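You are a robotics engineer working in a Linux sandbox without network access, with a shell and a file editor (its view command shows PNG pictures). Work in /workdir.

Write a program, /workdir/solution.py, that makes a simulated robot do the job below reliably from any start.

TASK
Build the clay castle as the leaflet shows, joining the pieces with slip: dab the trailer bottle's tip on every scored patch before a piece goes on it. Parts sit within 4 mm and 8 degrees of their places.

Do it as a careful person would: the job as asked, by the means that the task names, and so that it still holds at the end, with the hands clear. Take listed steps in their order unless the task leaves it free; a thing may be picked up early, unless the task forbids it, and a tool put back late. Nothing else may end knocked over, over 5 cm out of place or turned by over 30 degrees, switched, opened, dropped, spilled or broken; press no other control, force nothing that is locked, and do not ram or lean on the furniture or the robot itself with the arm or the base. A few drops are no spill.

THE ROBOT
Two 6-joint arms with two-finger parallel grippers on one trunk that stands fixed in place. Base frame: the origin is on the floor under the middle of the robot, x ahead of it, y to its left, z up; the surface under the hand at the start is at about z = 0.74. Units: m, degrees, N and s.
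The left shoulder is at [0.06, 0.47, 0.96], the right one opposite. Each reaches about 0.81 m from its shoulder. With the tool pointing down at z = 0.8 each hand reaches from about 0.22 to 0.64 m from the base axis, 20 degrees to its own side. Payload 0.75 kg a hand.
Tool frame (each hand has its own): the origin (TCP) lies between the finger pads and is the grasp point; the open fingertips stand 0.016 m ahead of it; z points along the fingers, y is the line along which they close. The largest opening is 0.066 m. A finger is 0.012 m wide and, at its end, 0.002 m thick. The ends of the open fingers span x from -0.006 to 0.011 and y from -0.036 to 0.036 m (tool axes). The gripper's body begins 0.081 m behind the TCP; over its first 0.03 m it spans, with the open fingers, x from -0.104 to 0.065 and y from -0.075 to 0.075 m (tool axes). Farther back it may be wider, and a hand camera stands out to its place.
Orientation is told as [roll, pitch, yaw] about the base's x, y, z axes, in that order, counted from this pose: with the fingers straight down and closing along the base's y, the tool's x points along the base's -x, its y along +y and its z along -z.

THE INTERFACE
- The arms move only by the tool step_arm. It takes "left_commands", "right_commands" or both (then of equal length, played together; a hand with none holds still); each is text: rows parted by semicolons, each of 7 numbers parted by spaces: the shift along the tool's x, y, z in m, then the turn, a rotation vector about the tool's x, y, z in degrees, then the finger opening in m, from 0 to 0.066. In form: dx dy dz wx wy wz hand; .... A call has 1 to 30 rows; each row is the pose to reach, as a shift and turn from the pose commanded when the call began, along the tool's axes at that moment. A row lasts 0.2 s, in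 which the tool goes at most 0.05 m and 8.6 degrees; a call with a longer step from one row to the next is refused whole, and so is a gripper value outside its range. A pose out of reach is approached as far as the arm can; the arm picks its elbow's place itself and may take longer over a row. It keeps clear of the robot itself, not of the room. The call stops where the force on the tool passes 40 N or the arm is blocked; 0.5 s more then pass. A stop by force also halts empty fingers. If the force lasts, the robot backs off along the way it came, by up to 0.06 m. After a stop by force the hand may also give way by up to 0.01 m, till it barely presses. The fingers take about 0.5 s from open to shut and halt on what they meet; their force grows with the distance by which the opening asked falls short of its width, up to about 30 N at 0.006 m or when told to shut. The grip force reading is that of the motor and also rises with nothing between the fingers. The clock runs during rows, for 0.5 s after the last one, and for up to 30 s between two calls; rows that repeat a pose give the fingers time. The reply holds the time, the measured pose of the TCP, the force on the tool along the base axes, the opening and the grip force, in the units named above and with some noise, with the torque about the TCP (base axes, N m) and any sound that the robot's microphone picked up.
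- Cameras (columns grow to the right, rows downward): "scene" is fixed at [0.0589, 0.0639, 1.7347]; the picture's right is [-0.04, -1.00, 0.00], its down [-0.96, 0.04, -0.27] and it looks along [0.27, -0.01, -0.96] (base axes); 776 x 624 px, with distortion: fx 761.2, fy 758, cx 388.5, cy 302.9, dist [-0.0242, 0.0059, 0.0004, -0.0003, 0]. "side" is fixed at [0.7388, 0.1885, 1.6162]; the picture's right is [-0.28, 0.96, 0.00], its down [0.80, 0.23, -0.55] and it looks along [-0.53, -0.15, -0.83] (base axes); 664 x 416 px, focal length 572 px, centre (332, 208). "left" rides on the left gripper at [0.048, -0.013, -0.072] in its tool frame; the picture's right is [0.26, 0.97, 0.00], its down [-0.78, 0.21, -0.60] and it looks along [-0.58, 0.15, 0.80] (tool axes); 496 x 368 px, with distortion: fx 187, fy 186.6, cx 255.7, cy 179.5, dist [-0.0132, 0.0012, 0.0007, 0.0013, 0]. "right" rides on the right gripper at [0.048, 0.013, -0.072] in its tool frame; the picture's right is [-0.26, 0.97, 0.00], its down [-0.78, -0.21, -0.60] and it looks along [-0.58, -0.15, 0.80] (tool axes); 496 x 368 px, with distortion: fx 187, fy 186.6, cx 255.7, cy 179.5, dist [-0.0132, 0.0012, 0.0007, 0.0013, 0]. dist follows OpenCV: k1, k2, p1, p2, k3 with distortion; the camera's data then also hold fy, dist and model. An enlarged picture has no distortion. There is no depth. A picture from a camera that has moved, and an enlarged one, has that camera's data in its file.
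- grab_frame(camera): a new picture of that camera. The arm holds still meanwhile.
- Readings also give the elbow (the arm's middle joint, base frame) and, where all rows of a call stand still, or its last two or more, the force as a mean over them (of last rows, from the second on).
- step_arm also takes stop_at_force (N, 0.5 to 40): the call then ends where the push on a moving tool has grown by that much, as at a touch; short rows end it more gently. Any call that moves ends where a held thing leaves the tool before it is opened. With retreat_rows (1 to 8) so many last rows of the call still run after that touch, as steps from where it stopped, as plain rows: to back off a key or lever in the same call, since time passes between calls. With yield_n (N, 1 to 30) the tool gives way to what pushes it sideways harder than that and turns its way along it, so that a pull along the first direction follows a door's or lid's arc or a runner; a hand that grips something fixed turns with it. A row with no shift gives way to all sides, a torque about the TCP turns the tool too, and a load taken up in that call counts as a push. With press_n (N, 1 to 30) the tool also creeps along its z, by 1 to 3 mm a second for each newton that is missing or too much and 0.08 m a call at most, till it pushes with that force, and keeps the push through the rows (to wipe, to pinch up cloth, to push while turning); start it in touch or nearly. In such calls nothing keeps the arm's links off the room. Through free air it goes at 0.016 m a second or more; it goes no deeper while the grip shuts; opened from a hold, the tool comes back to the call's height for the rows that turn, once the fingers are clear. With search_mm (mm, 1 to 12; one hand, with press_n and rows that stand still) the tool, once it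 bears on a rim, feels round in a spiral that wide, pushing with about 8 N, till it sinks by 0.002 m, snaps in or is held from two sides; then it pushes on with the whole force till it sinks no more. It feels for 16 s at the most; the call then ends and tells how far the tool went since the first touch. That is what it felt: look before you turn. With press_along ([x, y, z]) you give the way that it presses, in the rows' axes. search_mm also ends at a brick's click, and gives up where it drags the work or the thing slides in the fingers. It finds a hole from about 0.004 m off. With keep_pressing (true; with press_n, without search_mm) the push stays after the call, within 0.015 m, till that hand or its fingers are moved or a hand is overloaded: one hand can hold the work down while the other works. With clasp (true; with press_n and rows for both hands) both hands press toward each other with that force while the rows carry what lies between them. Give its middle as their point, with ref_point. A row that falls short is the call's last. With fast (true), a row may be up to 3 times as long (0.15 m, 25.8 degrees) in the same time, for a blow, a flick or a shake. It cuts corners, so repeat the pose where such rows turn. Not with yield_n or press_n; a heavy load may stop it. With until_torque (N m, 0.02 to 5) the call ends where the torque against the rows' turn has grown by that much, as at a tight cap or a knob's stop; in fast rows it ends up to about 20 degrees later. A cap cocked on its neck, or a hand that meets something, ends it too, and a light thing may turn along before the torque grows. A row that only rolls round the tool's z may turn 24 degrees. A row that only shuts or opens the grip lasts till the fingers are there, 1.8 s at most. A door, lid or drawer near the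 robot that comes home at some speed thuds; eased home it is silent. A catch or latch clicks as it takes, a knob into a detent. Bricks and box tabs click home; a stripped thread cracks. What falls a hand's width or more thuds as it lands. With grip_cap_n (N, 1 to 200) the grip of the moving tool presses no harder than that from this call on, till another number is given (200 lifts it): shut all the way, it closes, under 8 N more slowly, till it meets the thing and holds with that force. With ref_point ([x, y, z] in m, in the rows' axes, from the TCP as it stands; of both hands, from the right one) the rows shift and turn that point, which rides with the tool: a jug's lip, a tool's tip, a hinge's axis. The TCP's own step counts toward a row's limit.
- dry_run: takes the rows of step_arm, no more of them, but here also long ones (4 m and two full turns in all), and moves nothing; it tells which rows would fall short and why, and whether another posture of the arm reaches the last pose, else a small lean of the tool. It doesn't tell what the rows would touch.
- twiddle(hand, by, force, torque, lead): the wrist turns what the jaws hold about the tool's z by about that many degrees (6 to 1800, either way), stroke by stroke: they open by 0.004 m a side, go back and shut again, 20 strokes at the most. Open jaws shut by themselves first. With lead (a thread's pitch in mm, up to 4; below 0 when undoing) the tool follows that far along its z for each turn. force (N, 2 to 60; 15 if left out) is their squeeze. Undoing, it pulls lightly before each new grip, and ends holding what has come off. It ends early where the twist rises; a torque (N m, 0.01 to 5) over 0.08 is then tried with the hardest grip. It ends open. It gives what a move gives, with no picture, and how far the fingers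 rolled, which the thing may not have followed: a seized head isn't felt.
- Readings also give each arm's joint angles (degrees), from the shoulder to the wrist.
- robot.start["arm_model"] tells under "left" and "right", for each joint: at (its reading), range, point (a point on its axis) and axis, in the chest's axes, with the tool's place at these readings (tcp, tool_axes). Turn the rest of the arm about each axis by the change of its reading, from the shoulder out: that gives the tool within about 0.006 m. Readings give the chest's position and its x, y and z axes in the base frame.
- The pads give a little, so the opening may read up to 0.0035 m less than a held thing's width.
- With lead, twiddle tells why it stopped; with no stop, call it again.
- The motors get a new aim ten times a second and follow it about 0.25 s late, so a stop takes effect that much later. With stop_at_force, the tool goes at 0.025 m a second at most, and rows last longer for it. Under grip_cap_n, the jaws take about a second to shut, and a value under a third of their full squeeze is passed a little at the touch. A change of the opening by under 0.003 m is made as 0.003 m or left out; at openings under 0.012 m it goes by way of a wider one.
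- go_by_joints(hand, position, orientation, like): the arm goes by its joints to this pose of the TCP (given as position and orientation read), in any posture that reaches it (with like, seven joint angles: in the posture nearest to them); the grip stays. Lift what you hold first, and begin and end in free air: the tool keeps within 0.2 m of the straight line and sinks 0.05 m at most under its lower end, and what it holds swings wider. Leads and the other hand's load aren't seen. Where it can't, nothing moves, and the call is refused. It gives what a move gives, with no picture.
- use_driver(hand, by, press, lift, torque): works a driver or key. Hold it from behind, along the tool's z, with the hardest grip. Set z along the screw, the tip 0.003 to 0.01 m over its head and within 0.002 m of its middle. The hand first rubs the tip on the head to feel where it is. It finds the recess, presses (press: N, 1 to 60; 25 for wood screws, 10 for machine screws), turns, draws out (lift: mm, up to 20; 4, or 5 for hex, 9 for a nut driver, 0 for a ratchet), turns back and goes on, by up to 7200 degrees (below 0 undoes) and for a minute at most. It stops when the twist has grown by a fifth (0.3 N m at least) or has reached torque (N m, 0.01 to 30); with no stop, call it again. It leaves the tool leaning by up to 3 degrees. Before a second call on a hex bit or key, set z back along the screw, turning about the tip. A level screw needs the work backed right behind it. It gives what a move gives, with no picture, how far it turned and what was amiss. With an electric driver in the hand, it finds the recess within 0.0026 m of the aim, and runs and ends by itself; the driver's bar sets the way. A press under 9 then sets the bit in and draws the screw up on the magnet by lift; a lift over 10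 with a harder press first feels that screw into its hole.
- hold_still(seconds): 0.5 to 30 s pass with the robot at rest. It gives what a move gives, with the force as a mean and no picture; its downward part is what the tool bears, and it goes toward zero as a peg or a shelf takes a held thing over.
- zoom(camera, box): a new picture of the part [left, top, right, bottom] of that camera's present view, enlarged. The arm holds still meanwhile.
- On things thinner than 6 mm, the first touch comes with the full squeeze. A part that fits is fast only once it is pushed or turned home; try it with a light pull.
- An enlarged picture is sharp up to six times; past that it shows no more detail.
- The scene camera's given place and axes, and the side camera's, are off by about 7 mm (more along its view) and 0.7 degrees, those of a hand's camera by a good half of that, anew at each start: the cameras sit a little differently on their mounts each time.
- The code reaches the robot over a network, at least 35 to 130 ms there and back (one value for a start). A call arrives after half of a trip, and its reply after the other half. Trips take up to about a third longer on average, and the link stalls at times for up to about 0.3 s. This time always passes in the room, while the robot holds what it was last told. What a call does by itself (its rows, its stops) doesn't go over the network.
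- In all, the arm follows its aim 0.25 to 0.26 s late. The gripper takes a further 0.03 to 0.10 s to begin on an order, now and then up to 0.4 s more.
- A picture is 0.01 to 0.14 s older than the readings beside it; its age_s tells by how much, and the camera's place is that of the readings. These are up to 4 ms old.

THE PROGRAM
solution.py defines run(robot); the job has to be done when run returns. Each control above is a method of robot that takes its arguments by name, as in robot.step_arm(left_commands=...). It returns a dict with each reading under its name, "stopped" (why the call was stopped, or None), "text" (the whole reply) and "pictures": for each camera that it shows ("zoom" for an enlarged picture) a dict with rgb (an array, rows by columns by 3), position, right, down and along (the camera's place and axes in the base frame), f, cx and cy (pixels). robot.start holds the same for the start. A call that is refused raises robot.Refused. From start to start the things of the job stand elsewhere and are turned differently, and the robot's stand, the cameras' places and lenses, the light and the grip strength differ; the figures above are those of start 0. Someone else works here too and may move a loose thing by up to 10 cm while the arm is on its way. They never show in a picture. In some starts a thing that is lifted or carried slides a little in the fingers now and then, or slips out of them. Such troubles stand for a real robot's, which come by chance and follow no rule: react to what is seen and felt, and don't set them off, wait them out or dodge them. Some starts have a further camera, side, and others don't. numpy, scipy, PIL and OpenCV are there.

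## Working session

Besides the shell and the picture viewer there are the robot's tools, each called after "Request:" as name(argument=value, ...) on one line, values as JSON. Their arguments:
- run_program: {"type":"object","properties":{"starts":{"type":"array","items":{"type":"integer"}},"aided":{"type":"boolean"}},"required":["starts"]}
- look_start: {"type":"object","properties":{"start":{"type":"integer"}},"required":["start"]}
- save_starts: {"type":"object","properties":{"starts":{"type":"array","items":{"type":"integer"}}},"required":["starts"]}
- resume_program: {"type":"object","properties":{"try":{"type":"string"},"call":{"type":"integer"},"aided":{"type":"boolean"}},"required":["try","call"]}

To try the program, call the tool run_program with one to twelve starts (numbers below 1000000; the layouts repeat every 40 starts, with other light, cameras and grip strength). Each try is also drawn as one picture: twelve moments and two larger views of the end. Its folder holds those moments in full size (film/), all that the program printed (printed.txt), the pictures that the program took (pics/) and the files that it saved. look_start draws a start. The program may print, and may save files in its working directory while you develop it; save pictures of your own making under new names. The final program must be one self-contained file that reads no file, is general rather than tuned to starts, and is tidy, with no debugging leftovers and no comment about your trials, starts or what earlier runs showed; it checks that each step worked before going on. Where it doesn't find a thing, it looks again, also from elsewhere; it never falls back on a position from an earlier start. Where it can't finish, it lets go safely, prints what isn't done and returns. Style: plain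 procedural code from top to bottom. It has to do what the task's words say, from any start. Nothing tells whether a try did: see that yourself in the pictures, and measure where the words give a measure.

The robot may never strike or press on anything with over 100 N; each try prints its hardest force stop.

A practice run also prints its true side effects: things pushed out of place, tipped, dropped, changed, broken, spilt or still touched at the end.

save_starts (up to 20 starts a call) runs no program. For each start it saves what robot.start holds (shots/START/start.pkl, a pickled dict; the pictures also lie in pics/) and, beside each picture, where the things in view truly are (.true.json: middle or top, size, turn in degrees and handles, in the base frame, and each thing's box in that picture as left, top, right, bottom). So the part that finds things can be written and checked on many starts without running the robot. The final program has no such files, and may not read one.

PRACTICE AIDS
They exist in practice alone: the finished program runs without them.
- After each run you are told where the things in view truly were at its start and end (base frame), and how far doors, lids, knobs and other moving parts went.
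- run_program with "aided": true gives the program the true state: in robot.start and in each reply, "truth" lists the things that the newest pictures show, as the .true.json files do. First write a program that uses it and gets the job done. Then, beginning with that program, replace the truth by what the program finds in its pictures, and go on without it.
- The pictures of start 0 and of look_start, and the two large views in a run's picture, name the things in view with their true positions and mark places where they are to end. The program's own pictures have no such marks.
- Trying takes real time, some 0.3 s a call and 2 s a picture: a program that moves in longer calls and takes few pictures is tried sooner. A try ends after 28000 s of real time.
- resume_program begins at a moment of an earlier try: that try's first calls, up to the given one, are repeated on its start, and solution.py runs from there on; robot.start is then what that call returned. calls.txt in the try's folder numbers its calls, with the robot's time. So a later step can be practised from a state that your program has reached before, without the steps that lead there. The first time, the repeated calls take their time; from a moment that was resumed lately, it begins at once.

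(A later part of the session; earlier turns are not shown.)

```bash
cd /workdir && ls && wc -l dev/*.py
```

```text
__pycache__
build.sh
dev
mont.py
pics
runs
shots
show.py
solution.py
start0
truth_all.json
    15 dev/data.py
    31 dev/dbg.py
    20 dev/e1.py
    45 dev/e10.py
    28 dev/e2.py
    28 dev/e3.py
    49 dev/e4.py
    24 dev/e5.py
    42 dev/e6.py
    35 dev/e7.py
    50 dev/e8.py
    21 dev/e9.py
    88 dev/k0.py
    78 dev/mock.py
   230 dev/p1_shapes.py
   252 dev/p2_vision.py
   245 dev/p3_survey.py
   179 dev/p4_arm.py
    82 dev/p5_identify.py
   109 dev/p6_travel.py
   175 dev/p7_look.py
   169 dev/p8_locate.py
   201 dev/p9_route.py
   441 dev/pa_build.py
    73 dev/refine.py
    15 dev/x1.py
    18 dev/x2.py
  2743 total
```

```bash
cd /workdir && cat dev/p1_*.py dev/p2_*.py
```

```text
"""Build the clay castle: find the pieces, dab slip on every scored patch, set each piece on it.

Every thing is a known solid whose edges are fitted to the pictures. The scene camera lays out
the table; the hand cameras correct the soft arms and guide each grip, dab and placing.
"""
import itertools
from types import SimpleNamespace as Record

import cv2
import numpy as np
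from scipy.spatial import ConvexHull
from scipy.spatial.transform import Rotation

cv2.setNumThreads(1)
RNG = np.random.default_rng(0)
DEG = np.pi / 180
MM = 0.001
UP = np.array([0.0, 0.0, 1.0])
TABLE_Z = 0.739
BOARD_Z = 0.748


class Trouble(Exception):
    """A step did not work as planned."""


# ---------------------------------------------------------------- poses

def pose(rotation=None, place=(0, 0, 0)):
    T = np.eye(4)
    if rotation is not None:
        T[:3, :3] = rotation
    T[:3, 3] = place
    return T


def inverse(T):
    return pose(T[:3, :3].T, -T[:3, :3].T @ T[:3, 3])


def apply(T, points):
    return np.asarray(points) @ T[:3, :3].T + T[:3, 3]


def shifted(T, shift):
    return pose(T[:3, :3], T[:3, 3] + shift)


def rot_x(a):
    return np.array([[1, 0, 0], [0, np.cos(a), -np.sin(a)], [0, np.sin(a), np.cos(a)]])


def rot_y(a):
    return np.array([[np.cos(a), 0, np.sin(a)], [0, 1, 0], [-np.sin(a), 0, np.cos(a)]])


def rot_z(a):
    return np.array([[np.cos(a), -np.sin(a), 0], [np.sin(a), np.cos(a), 0], [0, 0, 1]])


def rot_about(vector):
    return cv2.Rodrigues(np.asarray(vector, float))[0]


def rot_vector(R):
    return Rotation.from_matrix(R).as_rotvec()


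def rot_between(a, b):
    """The smallest turn that takes direction a to direction b."""
    axis = np.cross(a, b)
    return rot_about(axis / max(np.linalg.norm(axis), 1e-12) * np.arctan2(np.linalg.norm(axis), a @ b))


def twisted(T, twist, pivot):
    """T shifted by twist[:3] and turned by twist[3:] about the pivot."""
    R = rot_about(twist[3:])
    return pose(R @ T[:3, :3], R @ (T[:3, 3] - pivot) + pivot + twist[:3])


def twist_between(A, B):
    return np.r_[B[:3, 3] - A[:3, 3], rot_vector(B[:3, :3] @ A[:3, :3].T)]


def spread(shift_mm, turn_deg, axes=np.eye(3)):
    """Standard deviations of a twist along and about the given axes, as a 6 x 6 factor."""
    A = np.zeros((6, 6))
    A[:3, :3] = axes * (np.asarray(shift_mm) * MM)
    A[3:, 3:] = axes * (np.asarray(turn_deg) * DEG)
    return A


def tilt_of(T):
    return np.arccos(np.clip(T[2, 2], -1, 1))


# ---------------------------------------------------------------- solids (sizes in mm, origin under the middle)

def convex(points_mm):
    """A convex part: its corners, face planes, edges with the two faces that meet there, and dots along these."""
    V = np.asarray(points_mm, float) * MM
    hull = ConvexHull(V)
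    equations = hull.equations
    ends, faces = [], []
    for i, (triangle, neighbours) in enumerate(zip(hull.simplices, hull.neighbors)):
        for k, j in enumerate(neighbours):
            if j > i and equations[i, :3] @ equations[j, :3] < 0.9999:
                ends.append(V[np.delete(triangle, k)])
                faces.append(equations[[i, j]])
    faces = np.array(faces)
    planes = equations[np.unique(np.round(equations, 4) + 0.0, axis=0, return_index=True)[1]]
    middle = (V.min(0) + V.max(0)) / 2
    dots = [np.linspace(a, b, int(min(np.linalg.norm(b - a) / (7 * MM), 20)) + 2)[1:-1] for a, b in ends]
    return Record(corners=V, planes=planes, ends=np.array(ends), faces=faces, middle=middle, dots=np.vstack([V] + dots),
                  sharp=(faces[:, 0, :3] * faces[:, 1, :3]).sum(1) < 0.8,
                  radius=np.linalg.norm(V - middle, axis=1).max())


def block(xs, ys, zs):
    return convex(list(itertools.product(xs, ys, zs)))


def lathed(profile, sides=24):
    angles = np.arange(sides) * 2 * np.pi / sides
    return convex([(r * np.cos(a), r * np.sin(a), z) for r, z in profile for a in angles])


def arch(x, half, foot, top):
    """The outline (x, z) of a round-topped opening."""
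    bow = [(x + half * np.cos(a), top - half + half * np.sin(a)) for a in np.linspace(0, np.pi, 7)]
    return np.array([(x + half, foot)] + bow + [(x - half, foot)])


def solid(parts, openings=(), scored=(), turns=0):
    """openings pierce a wall; scored lists patches as (x, y, z, half x, half y); turns is the
    number of like positions in a full turn, 0 for a round thing."""
    ends, faces, sharp = [p.ends for p in parts], [p.faces for p in parts], [p.sharp for p in parts]
    for outline, side in itertools.product(openings, (-1, 1)):
        line = np.c_[outline[:, 0], np.full(len(outline), 4.8 * side), outline[:, 1]] * MM
        ends.append(np.stack([line, np.roll(line, 1, 0)], 1))
        faces.append(np.tile([0, side, 0, -4.8 * MM], (len(line), 2, 1)))
        sharp.append(np.ones(len(line), bool))
    corners = np.vstack([p.corners for p in parts])
    pierced = np.arange(sum(len(e) for e in ends)) >= sum(len(p.ends) for p in parts)
    middle = (corners.min(0) + corners.max(0)) / 2
    return Record(parts=parts, ends=np.vstack(ends), faces=np.vstack(faces), sharp=np.concatenate(sharp),
                  corners=corners, pierced=pierced, middle=middle,
                  radius=np.linalg.norm(corners - middle, axis=1).max(),
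                  height=corners[:, 2].max(), openings=openings, turns=turns,
                  scored=np.array(scored, float).reshape(-1, 5) * MM)


def floor_plate():
    outline = [(sx * (79 + 15.6 * np.cos(a)), sy * (24.1 + 15.6 * np.sin(a)))
               for sx in (-1, 1) for sy in (-1, 1) for a in np.linspace(0, np.pi / 2, 5)]
    return convex([(x, y, z) for x, y in outline for z in (0, 9.2)])


def wall(half_length):
    return [block((-half_length, half_length), (-4.8, 4.8), (0, 54.8))]


def bottle(z):
    return [lathed([(15, z + 56), (19.2, z + 61), (19.2, z + 133.4), (16.1, z + 137.7)]),
            lathed([(11, z + 44), (11, z + 56)], 16), lathed([(1, z), (5, z + 44)], 12)]


def finger(side):
    def level(z, xs, ys):
        return [(x, side * y, z) for x in xs for y in ys]

    waist = level(-28, (-17.4, 16.6), (4, 20.9))
    return [convex(level(16, (-2.4, 7.7), (0, 1.45)) + waist),
            convex(waist + level(-55, (-32, 28), (5, 26)) + level(-81, (-32, 28), (5, 26)))]


SHAPES = {
    "floor": solid([floor_plate(), block((-14.6, 14.6), (-52.5, -39), (0, 5))], turns=1,
                   scored=[(0, 22, 10, 41, 4), (-37, 0, 10, 4, 14), (37, 0, 10, 4, 14), (-27.7, -22, 10, 13.5, 4),
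                           (27.7, -22, 10, 13.5, 4), (-68.3, 0, 10, 12, 12), (68.3, 0, 10, 12, 12)]),
    "window wall": solid(wall(41.7), [arch(-17, 6.4, 20, 41.8), arch(17, 6.4, 20, 41.8)], [(0, 0, 55, 39, 3.5)], 2),
    "gate wall": solid(wall(41.7), [arch(0, 12, 0, 36)], [(0, 0, 55, 39, 3.5)], 2),
    "short wall": solid(wall(15.7), [arch(0, 3.9, 19.5, 41.4)], turns=2),
    "roof": solid([block((-43.7, 43.7), (-28.8, 28.8), (0, 8.7))]
                  + [block((31 * sx, 43.4 * sx), (15.8 * sy, 28.4 * sy), (8.7, 18.3))
                     for sx in (-1, 1) for sy in (-1, 1)], scored=[(0, 0, 9, 12, 12)], turns=2),
    "turret": solid([block((-14.7, 14.7), (-14.7, 14.7), (0, 27.8))], scored=[(0, 0, 28, 12, 12)], turns=4),
    "spire": solid([convex([(r * sx, r * sy, z) for r, z in ((18, 0), (18, 10), (0.6, 34))
                            for sx in (-1, 1) for sy in (-1, 1)])], turns=4),
    "tower": solid([lathed([(17.9, 0), (17.9, 69.5)])], scored=[(0, 0, 70, 11, 11)]),
    "cone": solid([lathed([(22.1, 0), (22.1, 9.4), (1.2, 40.6)])]),
    "bottle": solid(bottle(0)),
    "bottle but its tip": solid(bottle(0)[:2] + [lathed([(2, 11), (5, 44)], 12)]),
    "stand": solid([lathed([(32.2, 0), (24.6, 76.2)])]),
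    "bottle in stand": solid([lathed([(32.2, 0), (24.6, 76.2)])] + bottle(12)[:1]),
    "leaflet": solid([convex([(x, y + d, z) for x in (-210, 210) for y, z in ((0, 0), (134, 265)) for d in (0, 4)])]),
    "platform": solid([block((-300, 180), (-800, 800), (600, 840))]),
    "table": solid([block((0, 1000), (-900, 900), (600, 739))]),
    "finger 1": solid(finger(1)),
    "finger -1": solid(finger(-1)),
    "palm": solid([block((-42, 42), (-80, 80), (-118, -76)), block((35, 73), (-33, 33), (-110, -64)),
                   block((-121, -30), (-29, 29), (-145, -88)), block((-40, 40), (-45, 45), (-250, -110))]),
    "board": solid([block((-330, 330), (-117.4, 117.4), (0, 8))], turns=2),
}


def body(kind, T):
    return Record(kind=kind, shape=SHAPES[kind], T=T, flat=True, known=False, lost=False, loose=True, variants=[])


def middle_of(thing):
    return apply(thing.T, thing.shape.middle)


def among(thing, things):
    return any(thing is other for other in things)


def without(things, *left_out):
    return [t for t in things if not among(t, left_out)]


def likes_of(shape):
    """The turns about its own axis that leave a thing looking the same."""
    count = shape.turns or 24
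    return np.array([pose(rot_z(2 * np.pi * k / count)) for k in range(count)])


PLATFORM = body("platform", np.eye(4))
TABLE = body("table", np.eye(4))


# ---------------------------------------------------------------- pictures

def make_view(rgb, T, f, cx, cy):
    """An undistorted picture with its camera (T: right, down, along, place) and what rides with that camera."""
    return Record(rgb=rgb, T=T, f=f, centre=np.array([cx, cy]), size=np.array(rgb.shape[1::-1]),
                  channels=None, maps={}, riders=[])


def view_of(picture):
    rgb = picture["rgb"]
    f, cx, cy = picture["f"], picture["cx"], picture["cy"]
    if picture.get("dist") is not None:
        lens = np.array([[f, 0, cx], [0, picture.get("fy", f), cy], [0, 0, 1]])
        ideal = np.array([[f, 0, cx], [0, f, cy], [0, 0, 1]])
        grid = cv2.initUndistortRectifyMap(lens, np.asarray(picture["dist"], float), None, ideal,
                                           rgb.shape[1::-1], cv2.CV_32FC1)
        rgb = cv2.remap(rgb, *grid, cv2.INTER_CUBIC, borderMode=cv2.BORDER_REPLICATE)
    axes = Rotation.from_matrix(np.c_[picture["right"], picture["down"], picture["along"]]).as_matrix()
    return make_view(rgb, pose(axes, picture["position"]), f, cx - 0.5, cy - 0.5)


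def project(view, points):
    local = (np.asarray(points) - view.T[:3, 3]) @ view.T[:3, :3]
    return view.f * local[..., :2] / np.maximum(local[..., 2:], 1e-3) + view.centre


def onto_level(view, pixels, z):
    """Where the rays through these pixels meet the level z."""
    flat = (np.asarray(pixels, float) - view.centre) / view.f
    rays = np.concatenate([flat, np.ones_like(flat[..., :1])], -1) @ view.T[:3, :3].T
    return view.T[:3, 3] + rays * ((z - view.T[2, 3]) / rays[..., 2:])


def cropped(view, point, radius, pixel):
    """The part of a view within radius of a point, resampled to pixels of that size there."""
    depth = (point - view.T[:3, 3]) @ view.T[:3, 2]
    scale = depth / pixel / view.f
    half = int(radius / pixel)
    offset = half - scale * project(view, point)
    reach = int(half / scale) + 4
    x0, y0 = np.clip(project(view, point).astype(int) - reach, 0, view.size - 1)
    part = view.rgb[y0:y0 + 2 * reach, x0:x0 + 2 * reach]
    if scale < 0.8:
        part = cv2.GaussianBlur(part, (0, 0), 0.35 / scale)
    warp = np.c_[np.eye(2) * scale, offset + scale * np.array([x0, y0])]
    rgb = cv2.warpAffine(part, warp, (2 * half, 2 * half), borderMode=cv2.BORDER_REPLICATE)
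    return make_view(rgb, view.T, view.f * scale, *(view.centre * scale + offset))


def channels(view):
    """Brightness (thin dark score lines closed over) and two colour ratios, all logarithmic."""
    if view.channels is None:
        light = np.log(view.rgb.astype(np.float32) + 10)
        red, green, blue = light.transpose(2, 0, 1)
        bright = cv2.morphologyEx((red + green + blue) / 3, cv2.MORPH_CLOSE, np.ones((3, 3), np.uint8))
        view.channels = np.dstack([cv2.GaussianBlur(bright, (0, 0), 0.6),
                                   cv2.GaussianBlur(3.0 * (green - red), (0, 0), 0.9),
                                   cv2.GaussianBlur(1.5 * (blue - green), (0, 0), 0.9)])
    return view.channels


def edge_maps(view, blur):
    """For eight directions of the normal, how surely an edge passes near each pixel (0 to 1)."""
    if 0 not in view.maps:
        gx = cv2.Sobel(channels(view), -1, 1, 0, scale=1 / 8)
        gy = cv2.Sobel(channels(view), -1, 0, 1, scale=1 / 8)
        a, b, total = (cv2.GaussianBlur(m.sum(2), (0, 0), 0.8) for m in (gx * gx - gy * gy, 2 * gx * gy,
                                                                       gx * gx + gy * gy))
        noise = 0.03 ** 2 + cv2.GaussianBlur(total, (0, 0), 3.0)
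        view.maps[0] = [np.maximum(a * np.float32(np.cos(t)) + b * np.float32(np.sin(t)) - 0.5 * total, 0)
                        * 2 / (total + 0.6 * noise) for t in np.arange(8) * np.pi / 4]
    if blur not in view.maps:
        disc = cv2.getStructuringElement(cv2.MORPH_ELLIPSE, (2 * int(blur / 2) + 1,) * 2)
        maps = np.array([cv2.GaussianBlur(cv2.dilate(m, disc), (0, 0), blur / 2) for m in view.maps[0]])
        maps[:, [0, -1]] = maps[:, :, [0, -1]] = 0.1
        view.maps[blur] = maps
    return view.maps[blur]


def look_up(maps, layer, x, y):
    height, width = maps.shape[1:]
    x = np.clip(x + 0.5, 0, width - 1).astype(np.int32)
    y = np.clip(y + 0.5, 0, height - 1).astype(np.int32)
    return maps.ravel()[(layer * height + y) * width + x]


# ---------------------------------------------------------------- fitting solids to pictures

def hidden(eye, points, things, margin=-0.3 * MM):
    """Which points lie behind or in these things, grown by the margin."""
    result = np.zeros(len(points), bool)
    for thing in things:
        back = inverse(thing.T)
        start, local = apply(back, eye), apply(back, points)
        rays = local - start
        lengths = (rays * rays).sum(1)
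        for part in thing.shape.parts:
            along = np.clip(rays @ (part.middle - start) / lengths, 0, 1)
            miss = start + along[:, None] * rays - part.middle
            near = np.flatnonzero((miss * miss).sum(1) < (part.radius + abs(margin)) ** 2)
            if len(near):
                at_eye = part.planes[:, :3] @ start + part.planes[:, 3] - margin
                slope = rays[near] @ part.planes[:, :3].T + 1e-12
                cut = -at_eye / slope
                enter = np.where(slope < 0, cut, 0).max(1)
                leave = np.where(slope > 0, cut, 1).min(1)
                result[near[np.maximum(enter, 0) < np.minimum(leave, 1)]] = True
    return result


def edge_points(view, thing, step, others=(), screens=(), plain=False):
    """Points about step pixels apart on the thing's visible edges, with the edges' normals in the picture.

    plain leaves out the openings and takes nothing as hidden but what faces away."""
    shape, eye = thing.shape, view.T[:3, 3]
    facing = shape.faces @ np.r_[apply(inverse(thing.T), eye), 1] > 0
    drawn = (facing[:, 0] != facing[:, 1]) | (facing[:, 0] & shape.sharp)
    ends = apply(thing.T, shape.ends[drawn & ~(shape.pierced & (plain or not thing.known))])
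    depth = np.maximum((ends.mean(1) - eye) @ view.T[:3, 2], 0.04)
    sight = ends.mean(1) - eye
    across = np.cross(ends[:, 1] - ends[:, 0], sight / np.linalg.norm(sight, axis=1)[:, None])
    run = np.r_[0, np.cumsum(np.minimum(np.linalg.norm(across, axis=1) * view.f / depth, 2000))]
    marks = np.arange(step / 2, run[-1], step)
    edge = np.searchsorted(run, marks) - 1
    tangents = ends[edge, 1] - ends[edge, 0]
    points = ends[edge, 0] + tangents * ((marks - run[edge]) / np.diff(run)[edge])[:, None]
    pixels = project(view, points)
    keep = ((pixels > 4) & (pixels < view.size - 5)).all(1) & ((points - eye) @ view.T[:3, 2] > 0.02)
    if not plain:
        keep[keep] = ~hidden(eye, points[keep], [thing] + [t for t in others if t is not thing])
        keep[keep] = ~hidden(eye, points[keep], screens, 1.2 * MM)
    points, pixels = points[keep], pixels[keep]
    way = project(view, points + 1e-3 * tangents[keep]) - pixels
    normals = way[:, ::-1] * [1, -1] / np.maximum(np.linalg.norm(way, axis=1), 1e-12)[:, None]
    return points, pixels, normals


def direction_layer(normals):
    return np.round(np.arctan2(normals[:, 1], normals[:, 0]) * 8 / np.pi).astype(np.int32) % 8


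def pixel_flow(view, points, pivot):
    """How the points' pixels move with a twist about the pivot (n x 2 x 6)."""
    local = (points - view.T[:3, 3]) @ view.T[:3, :3]
    rows = view.T[:3, :2].T - (local[:, :2] / local[:, 2:])[:, :, None] * view.T[:3, 2]
    rows *= (view.f / local[:, 2])[:, None, None]
    return np.concatenate([rows, np.cross((points - pivot)[:, None], rows)], 2)


def search(view, pixels, normals, flow):
    """Random search for the deviation (in standard deviations) that puts most points on edges."""
    flow = flow.astype(np.float32)
    layer = direction_layer(normals)
    gains, axes = np.linalg.eigh(np.einsum("nik,nil->kl", flow, flow) / len(flow))
    gains = np.sqrt(np.maximum(gains, 1e-9))
    cells = np.prod(np.maximum(gains / 1.2, 1))
    trials = RNG.standard_normal((int(np.clip(60 * cells, 300, 5000)), flow.shape[2])) * 1.3
    trials[0] = 0
    for blur, jitter in ((4, 3.0), (4, 1.5), (2, 0.9), (2, 0.5), (1, 0)):
        if blur > 2 and gains.max() < 1.5:
            continue
        z = trials.astype(np.float32)
        score = look_up(edge_maps(view, blur), layer, pixels[:, 0] + z @ flow[:, 0].T,
                        pixels[:, 1] + z @ flow[:, 1].T).mean(1) - 0.004 * (z * z).sum(1)
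        best = trials[np.argsort(-score)[:25]]
        steps = RNG.standard_normal((400, len(gains))) * np.minimum(jitter / gains, 0.6) @ axes.T
        trials = np.vstack([best, np.repeat(best, 16, 0) + steps])
    return best[0]


def nearest_edges(view, pixels, normals, reach):
    """For each point the offset along its normal to the likeliest edge, and how clear that edge is."""
    offsets = np.arange(-reach - 1.5, reach + 1.6, 0.5, dtype=np.float32)
    line = (pixels[:, None] + offsets[:, None] * normals[:, None]).astype(np.float32)
    side = (normals[:, None, ::-1] * [1.3, -1.3]).astype(np.float32)
    profile = sum(cv2.remap(channels(view), line + k * side, None, cv2.INTER_LINEAR,
                            borderMode=cv2.BORDER_REPLICATE) for k in (-1, 0, 1)) / 3
    slope = np.linalg.norm(profile[:, 2:] - profile[:, :-2], axis=2)
    left, mid, right = slope[:, :-2], slope[:, 1:-1], slope[:, 2:]
    clear = mid ** 2 / (mid ** 2 + 0.035 ** 2) * ((mid >= left) & (mid > right))
    liking = clear * np.sqrt(mid / (slope.max(1, keepdims=True) + 1e-6))
    pick = np.arange(len(pixels)), (liking * np.exp(-0.5 * (offsets[2:-2] / (0.7 * reach)) ** 2)).argmax(1)
    bend = np.minimum(left[pick] - 2 * mid[pick] + right[pick], -1e-6)
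    return offsets[2:-2][pick[1]] + np.clip(0.25 * (left[pick] - right[pick]) / bend, -0.3, 0.3), clear[pick]


def freedom(things, factor, pivot=None):
    """Things that may be off together by a twist with this spread; things=None stands for the camera."""
    return Record(things=things, factor=factor, z=np.zeros(factor.shape[1]),
                  pivot=middle_of(things[0]) if pivot is None else pivot, covariance=None)


def fit(view, things, freedoms, screens=(), others=(), step=4.0, wide=True):
    """Move the camera and things within their freedoms till the things' edges lie on the picture's.

    screens and others only hide. Each thing gets seen (number of visible edge points) and
    match (the share of them that lie on an edge); each freedom gets its remaining covariance."""
    solids = list(things) + list(others)
    screens = list(screens) + without(view.riders, *things)
    movers = [[view] + view.riders if f.things is None else f.things for f in freedoms]
    origins = [[t.T for t in group] for group in movers]
    spans = np.cumsum([0] + [len(f.z) for f in freedoms])

    def place():
        for f, group, origin in zip(freedoms, movers, origins):
            for thing, T in zip(group, origin):
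                thing.T = twisted(T, f.factor @ f.z, f.pivot)

    def gather(chosen):
        found = [edge_points(view, t, step, solids, screens) for t in chosen]
        owner = np.concatenate([np.full(len(p[0]), i) for i, p in enumerate(found)])
        return owner, *(np.vstack(a) for a in zip(*found))

    def flow_of(f, chosen, owner, points):
        moved = [f.things is None or among(t, f.things) for t in chosen]
        sign = -1.0 if f.things is None else 1.0
        return sign * np.array(moved)[owner, None, None] * (pixel_flow(view, points, f.pivot) @ f.factor)

    for f in freedoms if wide else ():
        chosen = things if f.things is None else f.things
        owner, points, pixels, normals = gather(chosen)
        if len(points) >= 12:
            some = RNG.permutation(len(points))[:300]
            f.z = search(view, pixels[some], normals[some], flow_of(f, chosen, owner[some], points[some]))
            place()
    information = np.eye(spans[-1])
    for reach in (3.0, 2.5, 2.0, 1.5):
        owner, points, pixels, normals = gather(things)
        counts = np.bincount(owner, minlength=len(things))
        on_edge = np.zeros(len(points))
        if len(points) < 8:
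            break
        offset, clear = nearest_edges(view, pixels, normals, reach)
        J = np.einsum("ni,nik->nk", normals, np.concatenate([flow_of(f, things, owner, points) for f in freedoms], 2))
        z, change = np.concatenate([f.z for f in freedoms]), np.zeros(spans[-1])
        trust = clear / 0.7 ** 2 / np.sqrt(1 + counts[owner] / 30)
        for _ in range(4):
            weight = trust / (1 + ((offset - J @ change) / (0.4 * reach)) ** 2) ** 2
            information = np.eye(len(z)) + J.T @ (J * weight[:, None])
            change = np.linalg.solve(information, J.T @ (weight * offset) - z)
        for f, a, b in zip(freedoms, spans, spans[1:]):
            f.z = (z + change)[a:b]
        place()
        on_edge = (np.abs(offset - J @ change) < 1.0) * np.minimum(clear / 0.6, 1)
    covariance = np.linalg.inv(information)
    for f, a, b in zip(freedoms, spans, spans[1:]):
        f.covariance = f.factor @ covariance[a:b, a:b] @ f.factor.T
    for i, thing in enumerate(things):
        thing.seen, thing.match = counts[i], on_edge[owner == i].sum() / max(counts[i], 1)
    return on_edge.mean() if len(on_edge) else 0.0
```

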